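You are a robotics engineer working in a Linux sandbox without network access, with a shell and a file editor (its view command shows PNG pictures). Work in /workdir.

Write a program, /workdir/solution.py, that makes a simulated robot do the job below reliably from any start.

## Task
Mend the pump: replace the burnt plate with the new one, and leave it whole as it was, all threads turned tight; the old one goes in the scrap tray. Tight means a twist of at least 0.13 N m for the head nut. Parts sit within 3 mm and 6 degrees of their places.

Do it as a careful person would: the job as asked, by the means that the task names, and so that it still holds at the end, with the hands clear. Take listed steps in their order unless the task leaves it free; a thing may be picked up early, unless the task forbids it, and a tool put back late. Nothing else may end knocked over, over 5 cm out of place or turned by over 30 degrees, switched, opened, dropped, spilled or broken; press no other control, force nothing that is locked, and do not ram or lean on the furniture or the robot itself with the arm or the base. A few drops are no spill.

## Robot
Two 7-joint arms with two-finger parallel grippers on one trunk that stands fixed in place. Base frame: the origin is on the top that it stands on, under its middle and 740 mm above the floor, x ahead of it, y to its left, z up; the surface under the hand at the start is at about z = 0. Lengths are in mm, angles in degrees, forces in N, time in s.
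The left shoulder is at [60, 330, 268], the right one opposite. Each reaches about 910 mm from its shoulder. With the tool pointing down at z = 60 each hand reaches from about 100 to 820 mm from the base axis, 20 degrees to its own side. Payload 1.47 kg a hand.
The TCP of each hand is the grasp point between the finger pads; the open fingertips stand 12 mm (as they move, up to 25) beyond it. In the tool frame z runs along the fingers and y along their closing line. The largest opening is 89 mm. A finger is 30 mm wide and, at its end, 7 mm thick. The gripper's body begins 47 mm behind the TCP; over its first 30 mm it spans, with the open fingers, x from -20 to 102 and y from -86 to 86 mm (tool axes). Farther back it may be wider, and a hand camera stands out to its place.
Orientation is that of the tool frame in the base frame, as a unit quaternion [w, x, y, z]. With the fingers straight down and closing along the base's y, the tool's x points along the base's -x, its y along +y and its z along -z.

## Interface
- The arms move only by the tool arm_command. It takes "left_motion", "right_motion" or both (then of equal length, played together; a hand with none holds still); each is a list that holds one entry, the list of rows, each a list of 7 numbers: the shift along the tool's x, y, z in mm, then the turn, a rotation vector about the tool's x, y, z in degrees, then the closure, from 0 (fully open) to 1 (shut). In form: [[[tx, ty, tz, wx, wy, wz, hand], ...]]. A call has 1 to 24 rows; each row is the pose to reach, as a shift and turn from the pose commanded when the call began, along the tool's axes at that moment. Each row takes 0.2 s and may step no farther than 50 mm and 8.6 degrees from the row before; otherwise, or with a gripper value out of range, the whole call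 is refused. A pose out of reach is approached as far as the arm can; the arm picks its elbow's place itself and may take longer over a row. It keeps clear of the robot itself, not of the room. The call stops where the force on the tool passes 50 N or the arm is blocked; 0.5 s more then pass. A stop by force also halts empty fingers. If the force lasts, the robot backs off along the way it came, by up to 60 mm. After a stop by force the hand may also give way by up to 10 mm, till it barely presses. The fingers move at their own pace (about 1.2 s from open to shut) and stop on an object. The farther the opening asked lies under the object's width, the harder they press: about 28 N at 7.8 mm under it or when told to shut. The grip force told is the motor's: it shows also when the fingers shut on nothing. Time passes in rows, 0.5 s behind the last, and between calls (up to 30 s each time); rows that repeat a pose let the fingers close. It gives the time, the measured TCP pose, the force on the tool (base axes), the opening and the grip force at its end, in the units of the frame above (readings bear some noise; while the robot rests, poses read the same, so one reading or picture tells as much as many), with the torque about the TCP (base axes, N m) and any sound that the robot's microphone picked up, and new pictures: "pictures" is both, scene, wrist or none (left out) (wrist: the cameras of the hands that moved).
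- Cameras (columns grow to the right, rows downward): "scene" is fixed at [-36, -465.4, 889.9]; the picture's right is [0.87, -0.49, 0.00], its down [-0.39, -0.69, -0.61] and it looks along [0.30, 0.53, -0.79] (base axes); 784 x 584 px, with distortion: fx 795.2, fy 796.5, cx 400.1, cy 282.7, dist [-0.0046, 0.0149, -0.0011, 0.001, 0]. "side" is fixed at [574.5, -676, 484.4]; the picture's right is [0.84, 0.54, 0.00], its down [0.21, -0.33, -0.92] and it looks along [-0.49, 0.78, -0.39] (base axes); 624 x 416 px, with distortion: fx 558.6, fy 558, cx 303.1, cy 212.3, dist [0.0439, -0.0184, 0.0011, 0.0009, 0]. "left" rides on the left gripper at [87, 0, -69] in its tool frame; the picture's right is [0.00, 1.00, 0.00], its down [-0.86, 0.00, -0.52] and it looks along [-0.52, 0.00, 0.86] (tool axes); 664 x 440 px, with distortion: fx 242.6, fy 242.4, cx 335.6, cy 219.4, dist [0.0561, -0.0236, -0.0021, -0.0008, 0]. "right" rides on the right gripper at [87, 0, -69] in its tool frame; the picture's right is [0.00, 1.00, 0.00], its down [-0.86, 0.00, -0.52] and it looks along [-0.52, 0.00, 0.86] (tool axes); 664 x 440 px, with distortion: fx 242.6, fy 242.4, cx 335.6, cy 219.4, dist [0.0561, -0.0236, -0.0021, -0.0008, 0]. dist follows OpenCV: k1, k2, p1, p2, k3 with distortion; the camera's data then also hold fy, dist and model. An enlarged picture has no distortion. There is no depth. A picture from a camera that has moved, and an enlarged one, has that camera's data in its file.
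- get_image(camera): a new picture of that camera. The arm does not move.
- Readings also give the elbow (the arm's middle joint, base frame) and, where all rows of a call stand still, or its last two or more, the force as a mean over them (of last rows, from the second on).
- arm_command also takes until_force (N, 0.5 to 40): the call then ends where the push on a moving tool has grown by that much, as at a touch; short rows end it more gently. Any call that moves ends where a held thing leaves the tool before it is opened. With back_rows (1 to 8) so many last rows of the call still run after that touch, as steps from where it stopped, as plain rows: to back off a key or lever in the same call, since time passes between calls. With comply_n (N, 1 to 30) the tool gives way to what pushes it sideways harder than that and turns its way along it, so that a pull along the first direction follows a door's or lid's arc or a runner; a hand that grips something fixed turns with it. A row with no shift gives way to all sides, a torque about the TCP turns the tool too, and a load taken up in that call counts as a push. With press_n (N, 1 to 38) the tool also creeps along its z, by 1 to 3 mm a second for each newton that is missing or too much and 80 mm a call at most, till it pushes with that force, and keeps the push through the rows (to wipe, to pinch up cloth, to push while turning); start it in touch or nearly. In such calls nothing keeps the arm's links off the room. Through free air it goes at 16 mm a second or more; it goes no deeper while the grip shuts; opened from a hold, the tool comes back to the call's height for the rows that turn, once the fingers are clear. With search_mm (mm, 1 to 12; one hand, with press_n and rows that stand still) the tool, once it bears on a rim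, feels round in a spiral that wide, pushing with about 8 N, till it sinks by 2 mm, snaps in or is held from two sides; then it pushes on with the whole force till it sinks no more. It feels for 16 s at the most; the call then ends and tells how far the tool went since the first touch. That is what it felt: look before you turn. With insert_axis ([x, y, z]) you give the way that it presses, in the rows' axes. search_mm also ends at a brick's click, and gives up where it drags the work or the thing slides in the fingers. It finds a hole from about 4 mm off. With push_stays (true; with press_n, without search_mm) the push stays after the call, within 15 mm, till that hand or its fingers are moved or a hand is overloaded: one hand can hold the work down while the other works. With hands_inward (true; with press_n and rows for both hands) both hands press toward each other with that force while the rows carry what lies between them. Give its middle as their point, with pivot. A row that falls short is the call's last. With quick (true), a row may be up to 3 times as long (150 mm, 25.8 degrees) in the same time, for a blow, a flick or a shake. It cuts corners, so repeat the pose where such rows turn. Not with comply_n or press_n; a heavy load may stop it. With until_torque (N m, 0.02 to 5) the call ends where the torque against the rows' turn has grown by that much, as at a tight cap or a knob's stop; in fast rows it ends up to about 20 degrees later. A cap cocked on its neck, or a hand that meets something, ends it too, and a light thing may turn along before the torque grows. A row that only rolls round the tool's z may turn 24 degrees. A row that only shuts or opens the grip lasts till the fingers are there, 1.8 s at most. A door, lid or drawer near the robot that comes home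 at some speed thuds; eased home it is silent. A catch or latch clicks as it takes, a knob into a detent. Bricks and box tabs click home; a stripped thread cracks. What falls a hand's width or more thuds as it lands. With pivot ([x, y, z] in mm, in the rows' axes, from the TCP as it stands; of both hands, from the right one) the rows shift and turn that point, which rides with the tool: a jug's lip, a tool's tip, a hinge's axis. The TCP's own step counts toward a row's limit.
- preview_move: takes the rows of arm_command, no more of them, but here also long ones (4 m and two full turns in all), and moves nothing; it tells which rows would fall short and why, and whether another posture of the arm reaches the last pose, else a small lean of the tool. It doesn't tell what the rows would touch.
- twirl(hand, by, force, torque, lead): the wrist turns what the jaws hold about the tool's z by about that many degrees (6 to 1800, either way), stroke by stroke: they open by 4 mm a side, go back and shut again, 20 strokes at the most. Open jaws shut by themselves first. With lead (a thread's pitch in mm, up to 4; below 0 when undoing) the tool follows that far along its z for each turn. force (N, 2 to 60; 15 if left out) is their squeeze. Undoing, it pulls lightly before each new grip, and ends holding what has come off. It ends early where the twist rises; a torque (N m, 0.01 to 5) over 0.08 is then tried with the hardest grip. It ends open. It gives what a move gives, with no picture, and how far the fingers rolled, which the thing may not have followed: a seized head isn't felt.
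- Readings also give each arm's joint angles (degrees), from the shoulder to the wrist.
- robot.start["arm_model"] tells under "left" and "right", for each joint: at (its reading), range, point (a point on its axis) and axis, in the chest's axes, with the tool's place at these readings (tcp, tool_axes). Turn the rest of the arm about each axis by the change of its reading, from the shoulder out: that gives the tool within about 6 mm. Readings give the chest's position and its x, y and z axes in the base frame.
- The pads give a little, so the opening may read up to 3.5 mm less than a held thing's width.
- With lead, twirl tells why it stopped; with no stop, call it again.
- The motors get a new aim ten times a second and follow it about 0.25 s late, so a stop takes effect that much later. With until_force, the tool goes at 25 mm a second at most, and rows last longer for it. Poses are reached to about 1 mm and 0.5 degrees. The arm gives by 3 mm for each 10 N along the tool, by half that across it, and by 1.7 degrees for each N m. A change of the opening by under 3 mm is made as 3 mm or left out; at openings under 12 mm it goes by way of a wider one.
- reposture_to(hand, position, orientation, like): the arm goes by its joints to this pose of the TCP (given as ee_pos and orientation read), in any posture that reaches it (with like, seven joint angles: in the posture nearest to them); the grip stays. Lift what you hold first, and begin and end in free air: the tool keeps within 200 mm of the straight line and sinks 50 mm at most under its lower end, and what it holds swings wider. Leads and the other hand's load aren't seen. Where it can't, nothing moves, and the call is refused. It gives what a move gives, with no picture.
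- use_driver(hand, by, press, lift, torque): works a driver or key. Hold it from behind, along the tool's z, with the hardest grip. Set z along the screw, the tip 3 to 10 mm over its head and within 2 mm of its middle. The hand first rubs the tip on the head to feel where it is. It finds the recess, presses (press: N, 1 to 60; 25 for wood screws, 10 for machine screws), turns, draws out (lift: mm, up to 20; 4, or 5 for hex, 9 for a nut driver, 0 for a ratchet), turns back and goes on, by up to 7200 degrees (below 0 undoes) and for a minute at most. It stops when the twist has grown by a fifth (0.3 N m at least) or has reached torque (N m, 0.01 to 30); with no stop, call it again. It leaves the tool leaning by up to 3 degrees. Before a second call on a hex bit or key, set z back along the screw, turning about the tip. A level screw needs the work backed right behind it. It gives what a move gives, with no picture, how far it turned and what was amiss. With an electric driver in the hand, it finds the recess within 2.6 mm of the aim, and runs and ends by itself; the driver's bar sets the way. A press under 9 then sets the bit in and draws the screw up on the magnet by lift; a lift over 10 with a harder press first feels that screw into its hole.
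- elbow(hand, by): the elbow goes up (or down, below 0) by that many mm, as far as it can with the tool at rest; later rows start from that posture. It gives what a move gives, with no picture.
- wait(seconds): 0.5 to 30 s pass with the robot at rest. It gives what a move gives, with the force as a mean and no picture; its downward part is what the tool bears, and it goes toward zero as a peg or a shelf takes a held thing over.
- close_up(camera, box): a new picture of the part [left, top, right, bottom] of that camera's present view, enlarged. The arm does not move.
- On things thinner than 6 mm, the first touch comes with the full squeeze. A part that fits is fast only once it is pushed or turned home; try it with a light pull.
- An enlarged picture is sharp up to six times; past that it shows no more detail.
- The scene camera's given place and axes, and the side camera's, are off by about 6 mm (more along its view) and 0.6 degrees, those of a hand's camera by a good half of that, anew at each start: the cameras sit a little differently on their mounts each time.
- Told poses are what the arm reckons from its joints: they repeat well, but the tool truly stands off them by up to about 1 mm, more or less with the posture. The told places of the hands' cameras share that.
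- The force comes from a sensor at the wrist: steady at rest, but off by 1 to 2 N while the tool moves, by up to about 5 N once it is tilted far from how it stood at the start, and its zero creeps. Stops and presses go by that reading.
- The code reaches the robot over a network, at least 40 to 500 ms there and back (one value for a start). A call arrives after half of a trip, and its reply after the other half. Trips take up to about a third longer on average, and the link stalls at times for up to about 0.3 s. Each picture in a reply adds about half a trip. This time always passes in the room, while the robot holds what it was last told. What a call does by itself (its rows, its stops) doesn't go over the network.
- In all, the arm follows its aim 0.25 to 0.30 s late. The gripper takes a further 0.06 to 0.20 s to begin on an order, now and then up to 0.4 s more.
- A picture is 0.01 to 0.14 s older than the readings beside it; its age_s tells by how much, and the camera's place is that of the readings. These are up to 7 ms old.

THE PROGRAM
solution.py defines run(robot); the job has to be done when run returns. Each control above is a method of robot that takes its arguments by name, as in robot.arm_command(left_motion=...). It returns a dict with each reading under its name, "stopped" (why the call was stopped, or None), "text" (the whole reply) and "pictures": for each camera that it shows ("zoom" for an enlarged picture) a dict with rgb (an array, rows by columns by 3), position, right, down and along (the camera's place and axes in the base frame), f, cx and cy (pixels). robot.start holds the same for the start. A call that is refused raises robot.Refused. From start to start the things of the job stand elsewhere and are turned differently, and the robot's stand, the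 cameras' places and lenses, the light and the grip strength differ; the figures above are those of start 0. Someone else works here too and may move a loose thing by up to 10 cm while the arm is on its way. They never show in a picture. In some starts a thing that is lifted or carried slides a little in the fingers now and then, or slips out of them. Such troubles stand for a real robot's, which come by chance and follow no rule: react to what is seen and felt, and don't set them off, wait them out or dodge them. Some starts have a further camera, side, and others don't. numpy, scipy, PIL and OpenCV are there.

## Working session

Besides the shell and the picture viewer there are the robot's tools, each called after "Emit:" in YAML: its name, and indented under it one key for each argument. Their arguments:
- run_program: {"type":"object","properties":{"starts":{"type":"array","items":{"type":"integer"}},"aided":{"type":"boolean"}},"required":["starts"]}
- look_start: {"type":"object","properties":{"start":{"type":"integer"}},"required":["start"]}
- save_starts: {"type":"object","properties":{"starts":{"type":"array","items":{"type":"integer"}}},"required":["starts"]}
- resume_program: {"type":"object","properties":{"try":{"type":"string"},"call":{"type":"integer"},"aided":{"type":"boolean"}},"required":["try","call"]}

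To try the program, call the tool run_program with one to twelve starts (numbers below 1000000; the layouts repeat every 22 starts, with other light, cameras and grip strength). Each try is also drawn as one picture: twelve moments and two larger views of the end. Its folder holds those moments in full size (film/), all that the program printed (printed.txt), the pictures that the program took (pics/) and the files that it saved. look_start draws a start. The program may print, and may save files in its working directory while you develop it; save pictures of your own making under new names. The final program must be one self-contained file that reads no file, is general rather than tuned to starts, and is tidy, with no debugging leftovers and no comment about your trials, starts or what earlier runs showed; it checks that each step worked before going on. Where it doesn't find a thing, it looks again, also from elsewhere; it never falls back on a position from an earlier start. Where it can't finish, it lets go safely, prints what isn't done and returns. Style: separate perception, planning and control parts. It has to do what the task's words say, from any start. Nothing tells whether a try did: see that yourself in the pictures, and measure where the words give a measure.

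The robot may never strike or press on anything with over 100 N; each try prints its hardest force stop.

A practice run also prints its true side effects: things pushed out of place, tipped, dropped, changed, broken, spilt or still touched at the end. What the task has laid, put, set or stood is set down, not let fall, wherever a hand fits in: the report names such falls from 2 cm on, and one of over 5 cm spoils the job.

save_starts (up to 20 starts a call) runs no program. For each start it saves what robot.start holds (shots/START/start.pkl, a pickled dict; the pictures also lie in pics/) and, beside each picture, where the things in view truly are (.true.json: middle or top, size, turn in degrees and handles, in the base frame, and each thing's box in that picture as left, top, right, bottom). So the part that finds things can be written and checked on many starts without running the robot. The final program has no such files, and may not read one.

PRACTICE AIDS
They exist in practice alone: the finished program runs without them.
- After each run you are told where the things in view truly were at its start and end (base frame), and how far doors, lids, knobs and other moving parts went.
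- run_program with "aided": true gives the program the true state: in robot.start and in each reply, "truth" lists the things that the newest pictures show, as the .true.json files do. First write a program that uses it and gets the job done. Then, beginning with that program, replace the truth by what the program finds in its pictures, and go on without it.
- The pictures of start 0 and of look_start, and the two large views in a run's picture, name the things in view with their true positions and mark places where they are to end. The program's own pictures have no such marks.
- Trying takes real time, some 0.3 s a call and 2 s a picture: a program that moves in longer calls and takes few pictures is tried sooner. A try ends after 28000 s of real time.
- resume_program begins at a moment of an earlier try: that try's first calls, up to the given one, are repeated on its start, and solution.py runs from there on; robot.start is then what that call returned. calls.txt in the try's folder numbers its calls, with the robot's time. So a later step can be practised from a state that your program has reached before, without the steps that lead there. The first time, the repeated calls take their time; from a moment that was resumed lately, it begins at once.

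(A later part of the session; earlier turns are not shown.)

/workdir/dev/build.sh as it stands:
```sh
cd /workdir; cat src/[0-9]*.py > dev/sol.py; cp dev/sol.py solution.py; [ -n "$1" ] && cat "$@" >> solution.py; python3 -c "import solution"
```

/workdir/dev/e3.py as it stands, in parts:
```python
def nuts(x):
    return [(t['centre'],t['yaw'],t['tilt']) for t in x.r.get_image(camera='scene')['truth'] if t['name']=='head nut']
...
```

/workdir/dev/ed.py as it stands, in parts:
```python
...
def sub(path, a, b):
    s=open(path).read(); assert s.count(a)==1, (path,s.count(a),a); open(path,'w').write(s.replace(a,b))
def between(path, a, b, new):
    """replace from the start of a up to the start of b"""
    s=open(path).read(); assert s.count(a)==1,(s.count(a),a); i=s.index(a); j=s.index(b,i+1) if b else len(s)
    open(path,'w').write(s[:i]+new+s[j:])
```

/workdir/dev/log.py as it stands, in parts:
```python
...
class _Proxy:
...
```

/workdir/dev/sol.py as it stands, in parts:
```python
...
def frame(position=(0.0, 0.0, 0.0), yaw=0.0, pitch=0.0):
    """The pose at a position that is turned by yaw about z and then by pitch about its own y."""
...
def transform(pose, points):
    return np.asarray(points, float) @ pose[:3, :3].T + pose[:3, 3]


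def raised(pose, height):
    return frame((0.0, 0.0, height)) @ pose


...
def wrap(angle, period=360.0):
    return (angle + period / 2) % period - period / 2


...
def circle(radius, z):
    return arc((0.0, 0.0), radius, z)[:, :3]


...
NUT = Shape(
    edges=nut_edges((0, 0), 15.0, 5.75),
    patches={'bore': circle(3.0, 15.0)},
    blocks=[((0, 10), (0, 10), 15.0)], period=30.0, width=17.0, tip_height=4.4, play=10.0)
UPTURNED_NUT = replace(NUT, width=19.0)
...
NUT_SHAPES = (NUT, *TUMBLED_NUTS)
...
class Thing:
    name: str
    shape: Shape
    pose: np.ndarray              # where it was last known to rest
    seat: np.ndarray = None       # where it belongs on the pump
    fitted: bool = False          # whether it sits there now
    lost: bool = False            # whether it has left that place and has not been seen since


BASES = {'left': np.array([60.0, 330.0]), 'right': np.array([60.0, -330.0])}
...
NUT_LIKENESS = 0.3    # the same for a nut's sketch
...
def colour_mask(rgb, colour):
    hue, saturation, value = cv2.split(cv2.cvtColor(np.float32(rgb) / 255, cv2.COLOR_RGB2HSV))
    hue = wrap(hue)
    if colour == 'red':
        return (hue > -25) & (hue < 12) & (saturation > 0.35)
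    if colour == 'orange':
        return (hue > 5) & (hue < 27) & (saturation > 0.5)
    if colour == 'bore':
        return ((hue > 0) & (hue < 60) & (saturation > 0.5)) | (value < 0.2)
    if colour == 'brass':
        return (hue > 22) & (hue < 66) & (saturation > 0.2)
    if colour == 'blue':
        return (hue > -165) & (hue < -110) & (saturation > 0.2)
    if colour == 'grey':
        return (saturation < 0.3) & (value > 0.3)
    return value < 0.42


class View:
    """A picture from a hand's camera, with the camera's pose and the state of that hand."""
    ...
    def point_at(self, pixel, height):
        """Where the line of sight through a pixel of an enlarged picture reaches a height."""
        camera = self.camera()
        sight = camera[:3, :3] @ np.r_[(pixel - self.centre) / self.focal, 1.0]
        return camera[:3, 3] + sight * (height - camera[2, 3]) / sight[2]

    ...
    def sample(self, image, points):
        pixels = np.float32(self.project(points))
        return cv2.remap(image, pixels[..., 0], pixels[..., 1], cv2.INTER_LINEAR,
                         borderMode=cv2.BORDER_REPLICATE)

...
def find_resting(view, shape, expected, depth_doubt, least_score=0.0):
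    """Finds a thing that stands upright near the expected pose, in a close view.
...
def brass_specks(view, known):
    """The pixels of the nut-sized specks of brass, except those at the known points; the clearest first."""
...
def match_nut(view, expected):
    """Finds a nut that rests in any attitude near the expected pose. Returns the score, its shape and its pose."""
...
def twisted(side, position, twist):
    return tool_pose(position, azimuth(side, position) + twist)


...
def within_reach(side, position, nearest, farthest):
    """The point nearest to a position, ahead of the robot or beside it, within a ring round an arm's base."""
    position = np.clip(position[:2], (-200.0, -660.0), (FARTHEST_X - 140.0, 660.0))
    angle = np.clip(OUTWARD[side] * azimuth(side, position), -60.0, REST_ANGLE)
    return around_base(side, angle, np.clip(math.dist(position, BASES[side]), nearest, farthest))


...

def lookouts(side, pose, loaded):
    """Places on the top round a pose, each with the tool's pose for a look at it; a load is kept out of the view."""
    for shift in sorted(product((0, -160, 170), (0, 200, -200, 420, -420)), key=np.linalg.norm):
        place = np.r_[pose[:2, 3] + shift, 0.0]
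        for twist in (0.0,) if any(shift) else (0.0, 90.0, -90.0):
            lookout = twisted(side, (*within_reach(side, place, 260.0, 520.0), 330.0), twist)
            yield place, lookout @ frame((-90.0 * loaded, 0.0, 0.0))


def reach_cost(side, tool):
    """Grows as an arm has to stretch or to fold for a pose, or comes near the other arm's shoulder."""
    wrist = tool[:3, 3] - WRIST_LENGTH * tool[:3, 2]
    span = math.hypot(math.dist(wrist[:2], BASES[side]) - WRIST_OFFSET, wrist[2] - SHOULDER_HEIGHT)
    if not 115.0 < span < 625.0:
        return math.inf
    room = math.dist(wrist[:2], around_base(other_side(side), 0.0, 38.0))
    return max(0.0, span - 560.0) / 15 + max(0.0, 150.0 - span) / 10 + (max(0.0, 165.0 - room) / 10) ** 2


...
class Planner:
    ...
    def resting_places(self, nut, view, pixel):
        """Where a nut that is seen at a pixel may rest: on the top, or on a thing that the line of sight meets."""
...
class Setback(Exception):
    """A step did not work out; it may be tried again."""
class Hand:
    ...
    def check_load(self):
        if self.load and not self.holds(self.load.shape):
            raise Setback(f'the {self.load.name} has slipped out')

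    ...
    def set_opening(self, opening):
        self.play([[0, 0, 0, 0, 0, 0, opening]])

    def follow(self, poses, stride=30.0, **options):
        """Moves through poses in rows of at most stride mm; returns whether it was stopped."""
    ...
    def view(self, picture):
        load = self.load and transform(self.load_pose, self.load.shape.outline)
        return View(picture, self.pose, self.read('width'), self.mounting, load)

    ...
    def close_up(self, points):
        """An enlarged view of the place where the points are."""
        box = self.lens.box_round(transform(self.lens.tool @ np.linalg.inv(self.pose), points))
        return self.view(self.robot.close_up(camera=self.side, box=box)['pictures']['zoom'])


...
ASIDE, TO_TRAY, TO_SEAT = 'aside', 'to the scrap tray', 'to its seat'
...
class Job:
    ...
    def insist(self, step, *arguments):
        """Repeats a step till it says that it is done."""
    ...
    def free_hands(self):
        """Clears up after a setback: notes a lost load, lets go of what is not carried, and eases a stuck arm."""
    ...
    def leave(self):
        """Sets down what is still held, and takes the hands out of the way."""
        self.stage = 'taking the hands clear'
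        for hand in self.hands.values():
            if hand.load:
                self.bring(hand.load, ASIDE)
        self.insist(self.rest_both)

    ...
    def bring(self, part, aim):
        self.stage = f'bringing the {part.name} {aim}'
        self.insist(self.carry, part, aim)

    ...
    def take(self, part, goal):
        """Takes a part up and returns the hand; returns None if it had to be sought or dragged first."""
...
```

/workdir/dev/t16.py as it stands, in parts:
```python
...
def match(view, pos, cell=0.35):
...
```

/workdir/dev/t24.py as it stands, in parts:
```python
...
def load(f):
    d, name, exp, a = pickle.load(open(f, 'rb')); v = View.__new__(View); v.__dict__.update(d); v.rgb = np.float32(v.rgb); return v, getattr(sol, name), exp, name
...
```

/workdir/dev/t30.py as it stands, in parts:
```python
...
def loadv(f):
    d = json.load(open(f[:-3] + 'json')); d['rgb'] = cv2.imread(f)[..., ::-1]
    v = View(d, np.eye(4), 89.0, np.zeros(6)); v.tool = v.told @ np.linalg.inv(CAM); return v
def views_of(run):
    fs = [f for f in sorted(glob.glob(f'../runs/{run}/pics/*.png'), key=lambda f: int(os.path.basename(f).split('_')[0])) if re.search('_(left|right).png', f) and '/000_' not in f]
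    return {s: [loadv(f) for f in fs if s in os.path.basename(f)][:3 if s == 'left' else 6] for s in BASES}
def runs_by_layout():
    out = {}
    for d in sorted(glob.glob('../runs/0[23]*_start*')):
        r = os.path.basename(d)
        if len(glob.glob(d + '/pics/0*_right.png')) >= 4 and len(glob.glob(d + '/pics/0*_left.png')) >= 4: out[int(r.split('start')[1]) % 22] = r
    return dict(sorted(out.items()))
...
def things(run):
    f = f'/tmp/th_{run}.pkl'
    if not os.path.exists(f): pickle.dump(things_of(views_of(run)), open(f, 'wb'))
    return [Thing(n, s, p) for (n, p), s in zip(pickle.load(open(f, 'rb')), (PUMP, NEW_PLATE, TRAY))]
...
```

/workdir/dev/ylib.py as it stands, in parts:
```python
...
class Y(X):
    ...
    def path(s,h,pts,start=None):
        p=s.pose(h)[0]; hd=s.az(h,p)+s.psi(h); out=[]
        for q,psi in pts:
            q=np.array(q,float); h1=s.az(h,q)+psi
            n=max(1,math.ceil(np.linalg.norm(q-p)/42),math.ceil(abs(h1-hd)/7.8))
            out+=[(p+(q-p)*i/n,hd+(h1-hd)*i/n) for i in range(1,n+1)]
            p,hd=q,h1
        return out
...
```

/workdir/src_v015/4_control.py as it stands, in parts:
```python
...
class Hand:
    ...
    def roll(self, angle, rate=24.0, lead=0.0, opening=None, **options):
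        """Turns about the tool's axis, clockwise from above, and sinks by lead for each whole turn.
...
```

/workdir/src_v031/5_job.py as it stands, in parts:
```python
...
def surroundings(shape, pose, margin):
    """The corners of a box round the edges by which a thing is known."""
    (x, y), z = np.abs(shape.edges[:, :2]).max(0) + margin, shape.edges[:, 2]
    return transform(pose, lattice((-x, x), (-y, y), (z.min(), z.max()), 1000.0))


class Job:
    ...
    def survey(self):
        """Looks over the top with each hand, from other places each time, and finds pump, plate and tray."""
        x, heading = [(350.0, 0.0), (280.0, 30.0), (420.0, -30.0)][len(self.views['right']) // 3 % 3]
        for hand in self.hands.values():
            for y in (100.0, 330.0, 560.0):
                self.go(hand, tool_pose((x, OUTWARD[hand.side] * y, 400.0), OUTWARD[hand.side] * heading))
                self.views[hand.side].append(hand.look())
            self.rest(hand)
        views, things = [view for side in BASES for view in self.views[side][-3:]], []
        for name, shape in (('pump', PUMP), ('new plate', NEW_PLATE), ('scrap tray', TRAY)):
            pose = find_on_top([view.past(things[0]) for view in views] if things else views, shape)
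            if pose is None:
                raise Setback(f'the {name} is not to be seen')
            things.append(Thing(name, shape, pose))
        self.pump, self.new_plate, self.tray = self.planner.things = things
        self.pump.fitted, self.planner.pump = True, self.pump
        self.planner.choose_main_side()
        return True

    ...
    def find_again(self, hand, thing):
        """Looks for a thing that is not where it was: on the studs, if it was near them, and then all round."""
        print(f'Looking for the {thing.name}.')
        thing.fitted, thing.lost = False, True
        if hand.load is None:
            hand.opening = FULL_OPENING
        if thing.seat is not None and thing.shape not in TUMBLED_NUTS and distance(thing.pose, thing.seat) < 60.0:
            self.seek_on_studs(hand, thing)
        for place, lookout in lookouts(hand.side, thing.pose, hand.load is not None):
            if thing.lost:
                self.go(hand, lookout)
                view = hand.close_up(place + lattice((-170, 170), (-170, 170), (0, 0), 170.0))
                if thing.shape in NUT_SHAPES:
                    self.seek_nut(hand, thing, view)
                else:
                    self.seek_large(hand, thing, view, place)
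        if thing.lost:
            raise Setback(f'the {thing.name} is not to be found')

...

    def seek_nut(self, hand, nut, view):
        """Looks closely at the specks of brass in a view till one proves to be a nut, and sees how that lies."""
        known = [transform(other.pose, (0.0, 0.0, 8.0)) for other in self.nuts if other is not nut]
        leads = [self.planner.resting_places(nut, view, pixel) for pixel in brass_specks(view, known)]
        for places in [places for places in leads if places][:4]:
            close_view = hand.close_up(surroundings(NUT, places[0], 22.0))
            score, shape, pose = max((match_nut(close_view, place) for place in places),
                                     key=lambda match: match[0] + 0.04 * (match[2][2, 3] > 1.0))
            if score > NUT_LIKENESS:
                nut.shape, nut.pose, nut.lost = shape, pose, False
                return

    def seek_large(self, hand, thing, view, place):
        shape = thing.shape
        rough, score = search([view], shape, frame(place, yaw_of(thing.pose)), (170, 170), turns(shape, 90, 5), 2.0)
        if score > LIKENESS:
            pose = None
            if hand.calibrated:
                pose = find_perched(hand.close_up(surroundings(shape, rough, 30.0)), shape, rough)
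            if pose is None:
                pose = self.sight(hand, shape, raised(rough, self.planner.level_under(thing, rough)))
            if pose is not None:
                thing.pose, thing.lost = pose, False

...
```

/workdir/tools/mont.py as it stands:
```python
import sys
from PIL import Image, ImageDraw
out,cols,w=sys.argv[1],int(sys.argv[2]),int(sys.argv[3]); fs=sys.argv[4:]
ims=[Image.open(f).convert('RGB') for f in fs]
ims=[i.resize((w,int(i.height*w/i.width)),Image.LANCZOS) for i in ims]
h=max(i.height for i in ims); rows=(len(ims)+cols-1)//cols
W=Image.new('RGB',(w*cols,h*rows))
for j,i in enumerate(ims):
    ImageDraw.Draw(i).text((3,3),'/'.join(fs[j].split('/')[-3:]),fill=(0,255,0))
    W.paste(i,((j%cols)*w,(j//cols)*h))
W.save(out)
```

```bash
cd /workdir; cp solution.py /workdir/solution_v032.py; d=runs/032_start128; grep -an "close_up" $d/calls.txt | awk -F: '$1>610 && $1<760' | cut -c1-110 | head -24; ls $d/pics | grep zoom.png | awk -F_ '$1>610 && $1<760' | tr '\n' ' '
```

```text
611:611 1188.9 s close_up
612:612 1189.2 s close_up
615:615 1194.5 s close_up
616:616 1194.8 s close_up
619:619 1200.0 s close_up
620:620 1200.3 s close_up
624:624 1209.3 s close_up
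627:627 1214.8 s close_up
628:628 1215.2 s close_up
629:629 1216.4 s close_up
632:632 1223.5 s close_up
633:633 1223.8 s close_up
634:634 1225.0 s close_up
639:639 1236.7 s close_up
640:640 1237.0 s close_up
643:643 1243.2 s close_up
644:644 1243.6 s close_up
645:645 1245.0 s close_up
648:648 1251.5 s close_up
649:649 1251.8 s close_up
652:652 1257.1 s close_up
653:653 1257.4 s close_up
657:657 1266.4 s close_up
660:660 1271.6 s close_up
640_zoom.png 650_zoom.png 653_zoom.png 654_zoom.png 655_zoom.png 659_zoom.png 660_zoom.png 661_zoom.png 662_zoom.png 667_zoom.png 668_zoom.png 671_zoom.png 672_zoom.png 675_zoom.png 676_zoom.png 679_zoom.png 680_zoom.png 684_zoom.png 687_zoom.png 688_zoom.png 689_zoom.png 692_zoom.png 693_zoom.png 694_zoom.png 700_zoom.png 701_zoom.png 704_zoom.png 705_zoom.png 706_zoom.png 709_zoom.png 710_zoom.png 713_zoom.png 714_zoom.png 718_zoom.png 721_zoom.png 722_zoom.png 725_zoom.png 726_zoom.png 727_zoom.png 732_zoom.png 733_zoom.png 737_zoom.png 738_zoom.png 741_zoom.png 742_zoom.png 745_zoom.png 746_zoom.png 750_zoom.png 753_zoom.png 754_zoom.png 757_zoom.png 758_zoom.png 759_zoom.png 
```

```bash
cd /workdir/runs/032_start128/pics; python3 ../../../tools/mont.py /tmp/m.png 4 330 640_zoom.png 650_zoom.png 653_zoom.png 654_zoom.png 655_zoom.png 659_zoom.png 660_zoom.png 661_zoom.png 662_zoom.png 667_zoom.png 668_zoom.png 684_zoom.png; sed -n 578,606p ../calls.txt | cut -c1-60 | tr '\n' ';'
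```

```text
578 1135.0 s preview_move;579 1138.2 s arm_command;580 1139.3 s elbow;581 1139.4 s close_up;582 1139.7 s preview_move;583 1140.6 s arm_command;584 1143.5 s arm_command;585 1144.8 s arm_command;586 1146.1 s arm_command;587 1147.2 s arm_command;588 1148.2 s preview_move;589 1151.1 s arm_command;590 1152.2 s elbow;591 1152.3 s close_up;592 1156.0 s arm_command;593 1157.0 s elbow;594 1157.2 s close_up;595 1157.5 s close_up;596 1158.8 s close_up;597 1164.7 s arm_command;598 1165.7 s elbow;599 1165.9 s close_up;600 1166.2 s close_up;601 1168.6 s close_up;602 1169.9 s close_up;603 1176.4 s arm_command;604 1177.4 s elbow;605 1179.7 s arm_command;606 1180.8 s elbow;
```

View /tmp/m.png

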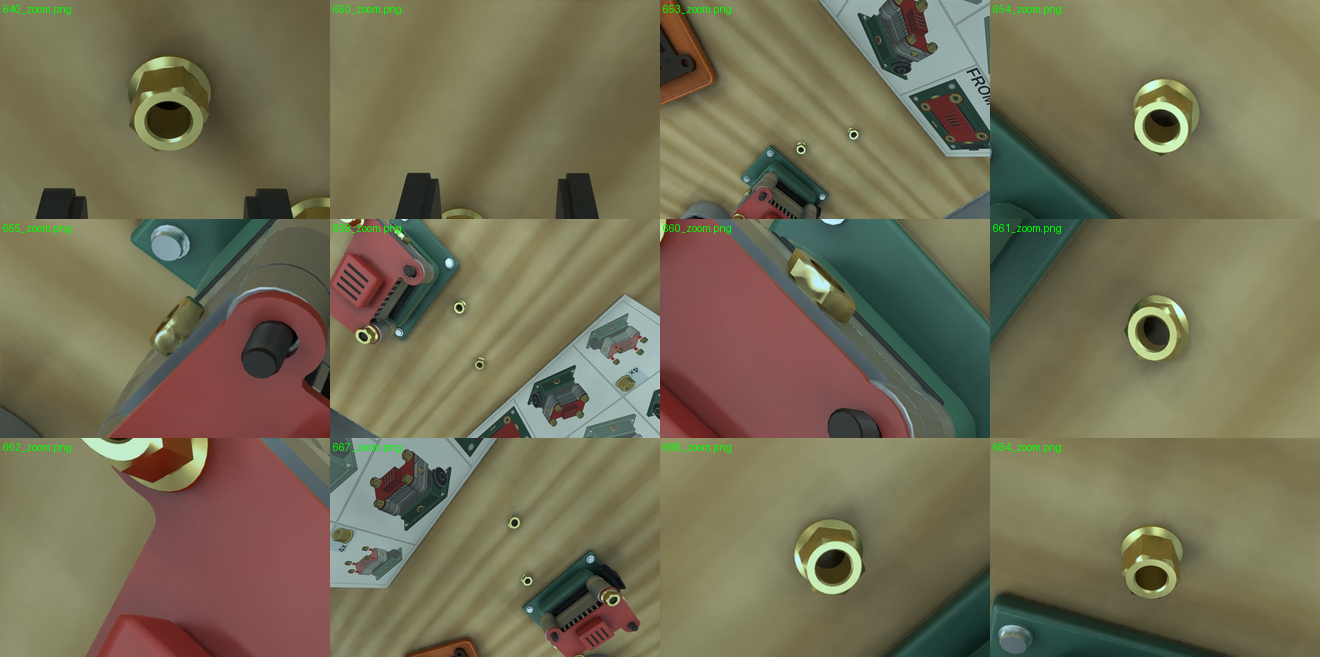

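```bash
cd /workdir/dev; cat > t32.py <<'EOF'
from t30 import *
def name(s): return 'UP' if s is NUT else 'OVER' if s is UPTURNED_NUT else 'LYING'
if __name__ == '__main__':
  for n in (654, 661, 668, 672, 676, 680, 684, 688):
    v = loadv(f'../runs/032_start128/pics/{n}_zoom.png'); v.tool = raised(v.tool, 0)
    p = v.point_at(v.size / 2, 15.0); e = frame((*p[:2], 0.0), 50.0)
    sc, sh, pose = match_nut(v, e)
    ring = v.sample(v.rgb, transform(pose, circle(7.0, 15.0))[None])
    hsv = cv2.cvtColor(ring / 255, cv2.COLOR_RGB2HSV)[0]
    r = find_resting(v, NUT, e, 0.0)
    print(n, p[:2], round(float(sc), 2), name(sh), pose[:2, 3], 'ring hsv', np.median(hsv, 0), 'resting', None if r is None else r[:3, 3])
EOF
python3 t32.py; ls ../runs/*/v*_match.pkl | wc -l; grep -l match_nut t*.py; ls -d /workdir/dev/*/ /workdir/*/ 
```

```text
654 [292.22 -29.73] 0.18 LYING [291.43 -34.64] ring hsv [66.74  0.37  0.58] resting [289.03 -34.93  -0.82]
661 [289.87 -34.52] 0.28 LYING [293.2  -35.27] ring hsv [58.29  0.42  0.43] resting [290.18 -36.55  -0.96]
668 [298.22 -36.33] 0.17 LYING [293.37 -38.14] ring hsv [59.26  0.41  0.38] resting [291.32 -34.03  -1.02]
672 [288.03 -28.08] 0.22 LYING [289.92 -32.17] ring hsv [62.52  0.42  0.42] resting [287.75 -35.32  -1.09]
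676 [290.01 -31.7 ] 0.23 LYING [293.21 -38.06] ring hsv [56.04  0.33  0.45] resting [290.09 -34.76  -0.84]
680 [282.07 -50.6 ] 0.21 LYING [290.32 -39.76] ring hsv [56.3   0.31  0.45] resting [288.96 -33.55  -1.09]
684 [301.56 -31.03] 0.19 LYING [291.81 -34.89] ring hsv [67.64  0.35  0.58] resting [287.16 -35.27  -3.29]
688 [293.46 -28.37] 0.25 LYING [292.26 -34.37] ring hsv [61.76  0.41  0.44] resting [288.42 -35.07  -0.93]
286
t20.py
t21.py
t32.py
/workdir/__pycache__/
/workdir/dev/
/workdir/pics/
/workdir/runs/
/workdir/shots/
/workdir/src/
/workdir/src_v015/
/workdir/src_v019/
/workdir/src_v024/
/workdir/src_v027/
/workdir/src_v030/
/workdir/src_v031/
/workdir/start0/
/workdir/tools/
/workdir/view/ls: cannot access '/workdir/dev/*/': No such file or directory
```

```bash
cd /workdir/dev; cat > t33.py <<'EOF'
from t32 import *
m0 = sol.colour_mask
def m1(rgb, colour):
    if colour != 'brass': return m0(rgb, colour)
    h, s, v = cv2.split(cv2.cvtColor(np.float32(rgb) / 255, cv2.COLOR_RGB2HSV))
    return (h > 18) & (h < 100) & (s > 0.15)
sol.colour_mask = m1
for n in (654, 661, 668, 672, 676, 680, 684, 688, 655, 660, 662):
    v = loadv(f'../runs/032_start128/pics/{n}_zoom.png'); p = v.point_at(v.size / 2, 15.0)
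    sc, sh, pose = match_nut(v, frame((*p[:2], 0.0), 50.0)); print(n, round(float(sc), 2), name(sh), end='; ')
print(); same = 0
for f in sorted(glob.glob('../runs/*/v*_match.pkl')):
    try: d, exp = pickle.load(open(f, 'rb'))
    except Exception: continue
    v = View.__new__(View); v.__dict__.update(d); v.rgb = np.float32(v.rgb)
    sol.colour_mask = m0; a = match_nut(v, exp); sol.colour_mask = m1; b = match_nut(v, exp)
    if (a[0] > .3) == (b[0] > .3) and (a[1] is b[1] or b[0] < .3): same += 1
    else: print(f[8:], round(float(a[0]), 2), name(a[1]), '->', round(float(b[0]), 2), name(b[1]), flush=True)
print('same', same)
EOF
timeout 570 python3 t33.py | cut -c1-260 | head -40
```

```text
654 0.51 UP; 661 0.61 UP; 668 0.45 OVER; 672 0.61 UP; 676 0.55 UP; 680 0.33 LYING; 684 0.39 UP; 688 0.57 UP; 655 0.3 LYING; 660 0.01 LYING; 662 0.04 UP; 
025_start23/v301_match.pkl 0.29 LYING -> 0.31 LYING
025_start28/v544_match.pkl 0.3 LYING -> 0.72 OVER
```

```bash
cd /workdir/dev; cat > t34.py <<'EOF'
from t30 import *
R = runs_by_layout(); rows = []
base = {l: things(r) for l, r in R.items() if os.path.exists(f'/tmp/th_{r}.pkl')}
for f in glob.glob('/tmp/th_*.pkl'):
    r = os.path.basename(f)[3:-4]; base.setdefault(int(r.split('start')[1]) % 22, things(r))
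for d in sorted(glob.glob('../runs/03[012]_start*') + glob.glob('../runs/027_start*')):
    run = os.path.basename(d); s = int(run.split('start')[1])
    if s % 22 not in base: continue
    pump, plate, tray = base[s % 22]
    for side, vs in views_of(run).items():
        out = []
        for th, c in ((pump, 'red'), (tray, 'orange')):
            pts = transform(th.pose, th.shape.patches[c])[None]
            v = min(vs[:3], key=lambda v: abs(v.told[1, 3] - th.pose[1, 3]))
            hsv = cv2.cvtColor(v.sample(v.rgb, pts) / 255, cv2.COLOR_RGB2HSV)[0]; hsv[:, 0] = wrap(hsv[:, 0]); out += list(np.median(hsv, 0)[:2])
        rows.append(out)
rows = np.array(rows); print(len(rows), 'red hue, sat, orange hue, sat')
for q in (0, 3, 10, 50, 90, 97, 100): print(q, np.percentile(rows, q, axis=0))
EOF
timeout 500 python3 t34.py
```

```text
86 red hue, sat, orange hue, sat
0 [-0.81  0.47 17.29  0.65]
3 [ 1.05  0.55 18.01  0.65]
10 [ 1.81  0.58 18.46  0.67]
50 [ 3.83  0.65 19.57  0.73]
90 [ 4.98  0.71 20.74  0.8 ]
97 [ 5.66  0.72 21.55  0.81]
100 [ 8.31  0.76 24.31  0.83]
```

```bash
cd /workdir/dev; cat > e_.py <<'EOF'
from ed import *
sub(V, "(hue > -25) & (hue < 12)", "(hue > -25) & (hue < 14)")
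sub(V, "(hue > 5) & (hue < 27)", "(hue > 5) & (hue < 29)")
sub(V, "((hue > 0) & (hue < 60) & (saturation > 0.5))", "((hue > 0) & (hue < 70) & (saturation > 0.5))")
sub(V, "(hue > 22) & (hue < 66) & (saturation > 0.2)", "(hue > 20) & (hue < 95) & (saturation > 0.17)")
between(P, "def lookouts(side, pose, loaded):", "def reach_cost", '''def lookouts(side, pose, loaded, number):
    """Places on the top round a pose, each with the tool's pose for a look at it; a load is kept out of the view.

    The search's number decides from which side the first look is taken.
    """
    for shift in sorted(product((0, -160, 170), (0, 200, -200, 420, -420)), key=np.linalg.norm):
        place = np.r_[pose[:2, 3] + shift, 0.0]
        for twist in (0.0,) if any(shift) else np.roll((0.0, 90.0, -90.0), number):
            lookout = twisted(side, (*within_reach(side, place, 260.0, 520.0), 330.0), twist)
            yield place, lookout @ frame((-90.0 * loaded, 0.0, 0.0))


''')
sub(M, '''    lost: bool = False            # whether it has left that place and has not been seen since
''', '''    lost: bool = False            # whether it has left that place and has not been seen since
    searches: int = 0             # how often it has been looked for
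''')
sub(J, '''        for place, lookout in lookouts(hand.side, thing.pose, hand.load is not None):''',
       '''        for place, lookout in lookouts(hand.side, thing.pose, hand.load is not None, thing.searches):''')
sub(J, '''        if thing.lost:
            raise Setback(f'the {thing.name} is not to be found')''', '''        thing.searches += 1
        if thing.lost:
            raise Setback(f'the {thing.name} is not to be found')''')
between(J, "    def seek_nut(self, hand, nut, view):", "    def seek_large", '''    def seek_nut(self, hand, nut, view):
        """Looks closely at the specks of brass in a view, takes the one most like a nut and sees how that lies."""
        known = [transform(other.pose, (0.0, 0.0, 8.0)) for other in self.nuts if other is not nut]
        leads = [self.planner.resting_places(nut, view, pixel) for pixel in brass_specks(view, known)]
        matches = []
        for places in [places for places in leads if places][:4]:
            close_view = hand.close_up(surroundings(NUT, places[0], 22.0))
            matches += [match for match in (match_nut(close_view, place) for place in places)
                        if match[0] > NUT_LIKENESS]
        if matches:
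            _, nut.shape, nut.pose = max(matches, key=lambda match: match[0] + 0.04 * (match[2][2, 3] > 1.0))
            nut.lost = False

    def lies_otherwise(self, hand, nut):
        """Tells whether a loose nut is at its place in another attitude than was thought, and notes that one."""
        score, shape, pose = match_nut(hand.close_up(surroundings(NUT, nut.pose, 22.0)), nut.pose)
        if score < NUT_LIKENESS or shape is nut.shape:
            return False
        nut.shape, nut.pose = shape, pose
        return True

''')
sub(J, '''        if pose is None:
            self.find_again(hand, thing)
            return False
        in_place''', '''        if pose is None:
            if thing.fitted or thing.shape not in NUT_SHAPES or not self.lies_otherwise(hand, thing):
                self.find_again(hand, thing)
            return False
        in_place''')
EOF
python3 e_.py; cd ..; sh dev/build.sh dev/log.py; awk 'length>118 {print FILENAME": "FNR": "length}' src/*.py; grep -n "self.confirm(" src/5_job.py; cd dev; cat > t35.py <<'EOF'
from t32 import *
import re
# the saved views: what the wider mask changes, from the later runs
m1 = sol.colour_mask
def m0(rgb, colour):
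    if colour != 'brass': return m1(rgb, colour)
    h, s, v = cv2.split(cv2.cvtColor(np.float32(rgb) / 255, cv2.COLOR_RGB2HSV)); return (h > 22) & (h < 66) & (s > 0.2)
same = 0
for f in sorted(glob.glob('../runs/03*/v*_match.pkl') + glob.glob('../runs/027*/v*_match.pkl')):
    d, exp = pickle.load(open(f, 'rb')); v = View.__new__(View); v.__dict__.update(d); v.rgb = np.float32(v.rgb)
    sol.colour_mask = m0; a = match_nut(v, exp); sol.colour_mask = m1; b = match_nut(v, exp)
    if (a[0] > .3) == (b[0] > .3) and (a[1] is b[1] or b[0] < .3): same += 1
    else: print(f[8:], round(float(a[0]), 2), name(a[1]), '->', round(float(b[0]), 2), name(b[1]), flush=True)
print('same', same)
EOF
timeout 500 python3 t35.py | head -20
```

```text
338:        if not self.confirm(hand, part):
372:        if not self.confirm(hand, part) or distance(part.pose, path[0]) < 15.0:
424:        self.confirm(hand, part)
433:        if not self.confirm(hand, self.tray):
436:        return self.confirm(hand, part)
453:        return self.confirm(hand, part)
479:        if not self.confirm(hand, nut):
same 20
```

```bash
cd /workdir; grep -l "nuts\[" dev/e*.py | tr '\n' ' '; cat > dev/e27.py <<'EOF'


def run(robot):
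    global _LOG
    _LOG = open('log.txt', 'w')
    r = _Proxy(robot); job = Job(r); P = job.planner; rng = np.random.default_rng(int(abs(robot.start['left_ee_pos'][0]) * 10))
    job.insist(job.survey); job.insist(job.measure_pump); nut = job.nuts[0]
    def true():
        t = [x for x in (robot.get_image(camera='scene').get('truth') or []) + (robot.get_image(camera=P.main_side).get('truth') or []) if x['name'] == 'head nut' and x['centre'][2] < 120]
        return t and ([round(a) for a in t[0]['centre']], t[0]['tilt'])
    job.bring(nut, ASIDE)
    for k in range(4):
        try:
            h = None
            while h is None: job.free_hands(); h = job.take(nut, None)
            h.check_load()
            h.follow([raised(h.pose, 40.0) @ frame(pitch=rng.choice([-1, 1]) * rng.uniform(5, 16))]); h.set_opening(40.0); h.set_opening(8.0); r.wait(seconds=1.5)
            n0 = _N[0]; print('dropped', k, true())
            job.bring(nut, ASIDE); print('  ->', true(), _N[0] - n0, 'calls')
        except Setback as e: print('FAILED', k, e, true())
        except Exception: print(traceback.format_exc()[-700:]); break
    try: job.leave()
    except Setback as e: print(e)
TRIES = 10
EOF
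sh dev/build.sh dev/log.py dev/e27.py
```

```text
dev/e22.py dev/e23.py dev/e25.py dev/e26.py 
```

Emit:
run_program:
  starts: [128,127,126,124,123]
  aided: true

```text
start 128: the program ran to its end; ended at 539 s after 307 calls; force stops 0; side effects: none; picture: runs/033_start128/film.png
truly, at the start (base frame, mm): new plate middle [113.0, -213.0, 5.0], turned -176.0 degrees; finned cylinder head middle [200.0, -70.0, 106.0], turned -90.0 degrees; red air shroud middle [200.0, -70.0, 133.0], turned -90.0 degrees; head nut middle [167.0, -23.0, 133.0], turned -90.0 degrees; head nut middle [233.0, -23.0, 133.0], turned -90.0 degrees; head nut middle [167.0, -117.0, 133.0], turned -90.0 degrees; head nut middle [233.0, -117.0, 133.0], turned -90.0 degrees; burnt plate middle [200.0, -70.0, 85.0], turned -90.0 degrees; scrap top [258.0, 245.0, 4.0], turned -116.0 degrees; pump leaflet middle [571.0, -38.0, 133.0], turned -89.0 degrees; scrap tray middle [258.0, 245.0, 11.0], turned -116.0 degrees
truly, at the end (base frame, mm): new plate middle [113.0, -213.0, 5.0], turned -176.0 degrees; finned cylinder head middle [200.0, -70.0, 106.0], turned -90.0 degrees; red air shroud middle [200.0, -70.0, 133.0], turned -90.0 degrees; head nut middle [244.0, -250.0, 9.0], turned -121.0 degrees; head nut middle [233.0, -23.0, 133.0], turned -90.0 degrees; head nut middle [167.0, -117.0, 133.0], turned -90.0 degrees; head nut middle [233.0, -117.0, 133.0], turned -90.0 degrees; burnt plate middle [200.0, -70.0, 85.0], turned -90.0 degrees; scrap top [258.0, 245.0, 4.0], turned -116.0 degrees
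dropped 0 ([365, 120, 9], 93)
Looking for the first nut.
Looking for the first nut.
  -> ([276, -245, 8], 0) 31 calls
dropped 1 ([295, -242, 9], 93)
Looking for the first nut.
Looking for the first nut.
  -> ([272, -242, 8], 0) 44 calls
dropped 2 ([244, -250, 9], 93)
Looking for the first nut.
While bringing the first nut aside: the arm fell short of a pose.
Looking for the first nut.
While bringing the first nut aside: the arm fell short of a pose.
Looking for the first nut.
While bringing the first nut aside: the arm fell short of a pose.
Looking for the first nut.
While bringing the first nut aside: the arm fell short of a pose.
Looking for the first nut.
While bringing the first nut aside: the arm fell short of a pose.
Looking for the first nut.
While bringing the first nut aside: the arm fell short of a pose.
Looking for the first nut.
While bringing the first nut aside: the arm fell short of a pose.
Looking for the first nut.
While bringing the first nut aside: the arm fell short of a pose.
Looking for the first nut.
While bringing the first nut aside: the arm fell short of a pose.
Looking for the first nut.
While bringing the first nut aside: the arm fell short of a pose.
FAILED 2 it did not work after several tries ([244, -250, 9], 93)
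Looking for the first nut.
FAILED 3 the arm fell short of a pose ([244, -250, 9], 93)
While taking the hands clear: the arm fell short of a pose.
While taking the hands clear: the arm fell short of a pose.
While taking the hands clear: the arm fell short of a pose.
While taking the hands clear: the arm fell short of a pose.
While taking the hands clear: the arm fell short of a pose.
While taking the hands clear: the arm fell short of a pose.
While taking the hands clear: the arm fell short of a pose.
While taking the hands clear: the arm fell short of a pose.
While taking the hands clear: the arm fell short of a pose.
While taking the hands clear: the arm fell short of a pose.
it did not work after several tries

start 127: the program ran to its end; ended at 434 s after 270 calls; force stops 0; side effects: none; picture: runs/033_start127/film.png
truly, at the start (base frame, mm): new plate middle [270.0, -287.0, 5.0], turned -31.0 degrees; finned cylinder head middle [200.0, -70.0, 106.0], turned -90.0 degrees; red air shroud middle [200.0, -70.0, 133.0], turned -90.0 degrees; head nut middle [167.0, -23.0, 133.0], turned -90.0 degrees; head nut middle [233.0, -23.0, 133.0], turned -90.0 degrees; head nut middle [167.0, -117.0, 133.0], turned -90.0 degrees; head nut middle [233.0, -117.0, 133.0], turned -90.0 degrees; burnt plate middle [200.0, -70.0, 85.0], turned -90.0 degrees; scrap top [230.0, 232.0, 4.0], turned -71.0 degrees; pump leaflet middle [504.0, -22.0, 133.0], turned -94.0 degrees; scrap tray middle [230.0, 232.0, 11.0], turned -71.0 degrees
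truly, at the end (base frame, mm): new plate middle [270.0, -287.0, 5.0], turned -31.0 degrees; finned cylinder head middle [200.0, -70.0, 106.0], turned -90.0 degrees; red air shroud middle [200.0, -70.0, 133.0], turned -90.0 degrees; head nut middle [282.0, -51.0, 8.0], turned 82.0 degrees; head nut middle [233.0, -23.0, 133.0], turned -90.0 degrees; head nut middle [167.0, -117.0, 133.0], turned -90.0 degrees; head nut middle [233.0, -117.0, 133.0], turned -90.0 degrees; burnt plate middle [200.0, -70.0, 85.0], turned -90.0 degrees; scrap top [230.0, 232.0, 4.0], turned -71.0 degrees
truly, parts that move: small parts box lid turns from 0 (shut) to 150 (open) degrees: -0 at the start, -0 to -0 on the way, -0 at the end
dropped 0 ([354, -4, 8], 180)
Looking for the first nut.
Looking for the first nut.
While bringing the first nut aside: it did not come to rest at the right height.
Looking for the first nut.
Looking for the first nut.
  -> ([320, -8, 8], 0) 79 calls
dropped 1 ([325, 29, 8], 0)
Looking for the first nut.
  -> ([325, 29, 8], 0) 4 calls
dropped 2 ([311, 13, 8], 0)
Looking for the first nut.
  -> ([311, 13, 8], 0) 5 calls
FAILED 3 the jaws did not close on it ([282, -51, 8], 0)

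start 126: the program ran to its end; ended at 571 s after 308 calls; force stops 0; side effects: none; picture: runs/033_start126/film.png
truly, at the start (base frame, mm): new plate middle [372.0, -429.0, 5.0], turned 137.0 degrees; finned cylinder head middle [250.0, -220.0, 106.0], turned -90.0 degrees; red air shroud middle [250.0, -220.0, 133.0], turned -90.0 degrees; head nut middle [217.0, -173.0, 133.0], turned -90.0 degrees; head nut middle [283.0, -173.0, 133.0], turned -90.0 degrees; head nut middle [217.0, -267.0, 133.0], turned -90.0 degrees; head nut middle [283.0, -267.0, 133.0], turned -90.0 degrees; burnt plate middle [250.0, -220.0, 85.0], turned -90.0 degrees; scrap top [129.0, 142.0, 4.0], turned -97.0 degrees; pump leaflet middle [590.0, -156.0, 133.0], turned -87.0 degrees
truly, at the end (base frame, mm): new plate middle [372.0, -429.0, 5.0], turned 137.0 degrees; finned cylinder head middle [250.0, -220.0, 106.0], turned -90.0 degrees; red air shroud middle [250.0, -220.0, 133.0], turned -90.0 degrees; head nut middle [237.0, -42.0, 8.0], turned 76.0 degrees; head nut middle [283.0, -173.0, 133.0], turned -90.0 degrees; head nut middle [217.0, -267.0, 133.0], turned -90.0 degrees; head nut middle [283.0, -267.0, 133.0], turned -90.0 degrees; burnt plate middle [250.0, -220.0, 85.0], turned -90.0 degrees; scrap top [129.0, 142.0, 4.0], turned -97.0 degrees
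dropped 0 ([285, -88, 8], 0)
Looking for the first nut.
  -> ([285, -88, 8], 0) 5 calls
dropped 1 ([259, -106, 9], 97)
Looking for the first nut.
Looking for the first nut.
  -> ([237, -44, 8], 0) 44 calls
dropped 2 ([205, -62, 8], 0)
Looking for the first nut.
  -> ([205, -62, 8], 0) 5 calls
dropped 3 ([255, -17, 10], 98)
Looking for the first nut.
Looking for the first nut.
Looking for the first nut.
  -> ([237, -42, 8], 0) 69 calls

start 124: the program ran to its end; ended at 527 s after 322 calls; force stops 0; side effects: none; picture: runs/033_start124/film.png
truly, at the start (base frame, mm): new plate middle [269.0, -348.0, 5.0], turned 173.0 degrees; finned cylinder head middle [200.0, -170.0, 106.0], turned -90.0 degrees; red air shroud middle [200.0, -170.0, 133.0], turned -90.0 degrees; head nut middle [167.0, -123.0, 133.0], turned -90.0 degrees; head nut middle [233.0, -123.0, 133.0], turned -90.0 degrees; head nut middle [167.0, -217.0, 133.0], turned -90.0 degrees; head nut middle [233.0, -217.0, 133.0], turned -90.0 degrees; burnt plate middle [200.0, -170.0, 85.0], turned -90.0 degrees; scrap top [201.0, 109.0, 4.0], turned -92.0 degrees; pump leaflet middle [491.0, -39.0, 133.0], turned -91.0 degrees; scrap tray middle [201.0, 109.0, 11.0], turned -92.0 degrees
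truly, at the end (base frame, mm): new plate middle [269.0, -348.0, 5.0], turned 173.0 degrees; finned cylinder head middle [200.0, -170.0, 106.0], turned -90.0 degrees; red air shroud middle [200.0, -170.0, 133.0], turned -90.0 degrees; head nut middle [319.0, -45.0, 8.0], turned 161.0 degrees; head nut middle [233.0, -123.0, 133.0], turned -90.0 degrees; head nut middle [167.0, -217.0, 133.0], turned -90.0 degrees; head nut middle [233.0, -217.0, 133.0], turned -90.0 degrees; burnt plate middle [200.0, -170.0, 85.0], turned -90.0 degrees; scrap top [201.0, 109.0, 4.0], turned -92.0 degrees
dropped 0 ([311, -30, 8], 0)
Looking for the first nut.
  -> ([311, -30, 8], 0) 6 calls
dropped 1 ([292, 35, 10], 93)
Looking for the first nut.
Looking for the first nut.
  -> ([320, -45, 8], 0) 53 calls
dropped 2 ([308, -19, 10], 90)
Looking for the first nut.
Looking for the first nut.
  -> ([318, -43, 8], 0) 34 calls
dropped 3 ([321, -68, 9], 93)
Looking for the first nut.
Looking for the first nut.
  -> ([319, -45, 8], 0) 41 calls

start 123: the program ran to its end; ended at 648 s after 401 calls; force stops 0; side effects: none; picture: runs/033_start123/film.png
truly, at the start (base frame, mm): new plate middle [368.0, -191.0, 5.0], turned -58.0 degrees; finned cylinder head middle [250.0, -220.0, 106.0], turned -90.0 degrees; red air shroud middle [250.0, -220.0, 133.0], turned -90.0 degrees; head nut middle [217.0, -173.0, 133.0], turned -90.0 degrees; head nut middle [283.0, -173.0, 133.0], turned -90.0 degrees; head nut middle [217.0, -267.0, 133.0], turned -90.0 degrees; head nut middle [283.0, -267.0, 133.0], turned -90.0 degrees; burnt plate middle [250.0, -220.0, 85.0], turned -90.0 degrees; scrap top [167.0, 55.0, 4.0], turned -106.0 degrees; pump leaflet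 middle [573.0, -77.0, 133.0], turned -88.0 degrees
truly, at the end (base frame, mm): new plate middle [368.0, -191.0, 5.0], turned -58.0 degrees; finned cylinder head middle [250.0, -220.0, 106.0], turned -90.0 degrees; red air shroud middle [250.0, -220.0, 133.0], turned -90.0 degrees; head nut middle [276.0, -398.0, 8.0], turned 126.0 degrees; head nut middle [283.0, -173.0, 133.0], turned -90.0 degrees; head nut middle [217.0, -267.0, 133.0], turned -90.0 degrees; head nut middle [283.0, -267.0, 133.0], turned -90.0 degrees; burnt plate middle [250.0, -220.0, 85.0], turned -90.0 degrees; scrap top [167.0, 55.0, 4.0], turned -106.0 degrees
dropped 0 ([415, -7, 9], 97)
Looking for the first nut.
Looking for the first nut.
  -> ([236, -399, 8], 0) 46 calls
dropped 1 ([208, -399, 8], 0)
Looking for the first nut.
  -> ([208, -399, 8], 0) 6 calls
dropped 2 ([212, -401, 8], 0)
Looking for the first nut.
  -> ([212, -401, 8], 0) 5 calls
dropped 3 ([163, -376, 9], 97)
Looking for the first nut.
Looking for the first nut.
While bringing the first nut aside: it did not slide as planned.
While bringing the first nut aside: the arm cannot reach there.
Looking for the first nut.
While bringing the first nut aside: the arm cannot reach there.
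Looking for the first nut.
While bringing the first nut aside: it did not slide as planned.
While bringing the first nut aside: it did not slide as planned.
Looking for the first nut.
Looking for the first nut.
  -> ([276, -398, 8], 0) 161 calls
```

```bash
cd /workdir; n=$(grep -an "SETBACK in find_again the arm fell" runs/033_start128/log.txt | head -1 | cut -d: -f1); sed -n "$((n-12)),$((n+10))p" runs/033_start128/log.txt | sed -e 's/ F \[.* w / w /' | grep -av "^!!\|^>>" | cut -c1-330; tail -3 runs/033_start128/log.txt | sed -e 's/ F \[.* w / w /' | cut -c1-330; python3 - <<'EOF'
import pickle,glob
s=pickle.load(open(sorted(glob.glob('/workdir/shots/*/start.pkl'))[0],'rb'))
print([j['range'] for j in s['arm_model']['right']['joints']] if 'joints' in s['arm_model']['right'] else s['arm_model']['right'].keys())
EOF
```

```text
217 arm r t394 1 [ 0.6  0.3 -0.  -0.2  0.1  0.1  0.7]  p [271.8, -242.4, 84.3] hd 7.5 w 28.1 J [116,19,-105,148,-152,-40,160] ez 550 
218 arm r t396 6 [-0.2 -0.7 54.6  0.2 -0.2  0.1  0.7] {'until_force': 8.0} p [271.6, -242.4, 30.0] hd 7.5 w 28.1 J [89,21,-80,152,-138,-32,144] ez 538 
219 arm r t398 1 [0.  0.  0.  0.  0.  0.  0.9]  p [271.5, -242.3, 30.1] hd 7.5 w 16.7 J [89,21,-80,152,-138,-32,144] ez 538 
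220 arm r t400 6 [ -0.2  -0.1 -54.6   0.   -0.    0.    0.9] {'until_force': 18.0} p [271.6, -241.6, 85.2] hd 7.5 w 16.7 J [111,26,-104,150,-143,-44,149] ez 538 
221 elb r t402 0   p [271.8, -241.7, 85.0] hd 7.5 w 16.7 J [115,17,-104,148,-153,-40,162] ez 551 
222 arm r t403 2 [ -0.2  -0.1 -40.   -0.  -10.3   0.    0.9]  p [271.4, -242.1, 124.7] hd 7.0 w 16.7 J [100,24,-94,139,-151,-58,158] ez 536 
223 arm r t404 1 [0.  0.  0.  0.  0.  0.  0.6]  p [271.4, -242.1, 124.5] hd 7.0 w 39.6 J [100,24,-94,139,-151,-57,158] ez 536 ['heard: thud']
224 arm r t406 1 [0.  0.  0.  0.  0.  0.  0.9]  p [271.4, -242.1, 124.5] hd 7.0 w 8.8 J [100,24,-94,139,-151,-57,158] ez 536 
225 wai r t408 0  {'seconds': 1.5} p [271.4, -242.1, 124.5] hd 7.0 w 8.8 J [100,24,-94,139,-151,-57,158] ez 536 
226 arm r t411 14 [  -7.9   -9.7 -207.5    6.7    8.8   73.9    0. ]  p [289.7, -234.3, 273.2] hd -39.8 w 88.4 J [97,57,-125,130,-137,-95,175] ez 453 ['right hand out of reach, approached as far as the arm can: row 10 (row 10: joint 6, 7 at its end (1 is at the shoulder); short by 20.0 mm and 7.0 degrees)']
227 arm r t414 11 [ 23.7 -45.3  -1.4  -2.1   3.1 -62.4   0. ]  p [337.7, -214.6, 272.9] hd 22.4 w 88.4 J [103,39,-113,118,-144,-82,135] ez 508 
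228 elb r t416 0   p [337.0, -214.9, 272.8] hd 22.3 w 88.4 J [150,7,-132,115,-174,-70,173] ez 563 
229 arm r t419 15 [-40.3  -1.7 -57.    0.1   0.4  89.3   0. ]  p [313.9, -225.1, 310.6] hd -31.9 w 88.4 J [98,53,-125,120,-139,-95,175] ez 470 ['right hand out of reach, approached as far as the arm can: row 10 (row 10: joint 6, 7 at its end (1 is at the shoulder); short by 7.0 mm and 8.0 degrees)']
230 arm r t421 10 [ 14.7 -20.6   0.1  -0.1  -0.1 -54.4   0. ]  p [338.0, -215.4, 310.6] hd 22.7 w 88.4 J [104,36,-115,112,-147,-86,138] ez 518 
231 elb r t423 0   p [337.1, -215.4, 310.6] hd 22.6 w 88.4 J [124,17,-117,110,-164,-78,160] ez 555 
292 elb r t538 0   p [-87.7, -591.6, 421.5] hd -119.6 w 88.7 J [-8,5,-118,88,-175,-95,174] ez 562 
293 arm r t539 6 [79.6  3.5  1.7 -0.  -0.2  0.4  0. ]  p [-98.1, -609.7, 423.2] hd -119.9 w 88.7 J [-50,4,-76,83,-175,-95,175] ez 559 ['right hand out of reach, approached as far as the arm can: row 3 (row 3: joint 5, 6, 7 at its end (1 is at the shoulder); short by 19.0 mm and 1.0 degrees)']
!! SETBACK in leave it did not work after several tries
dict_keys(['at', 'range', 'point', 'axis', 'slides', 'tcp', 'tool_axes'])
```

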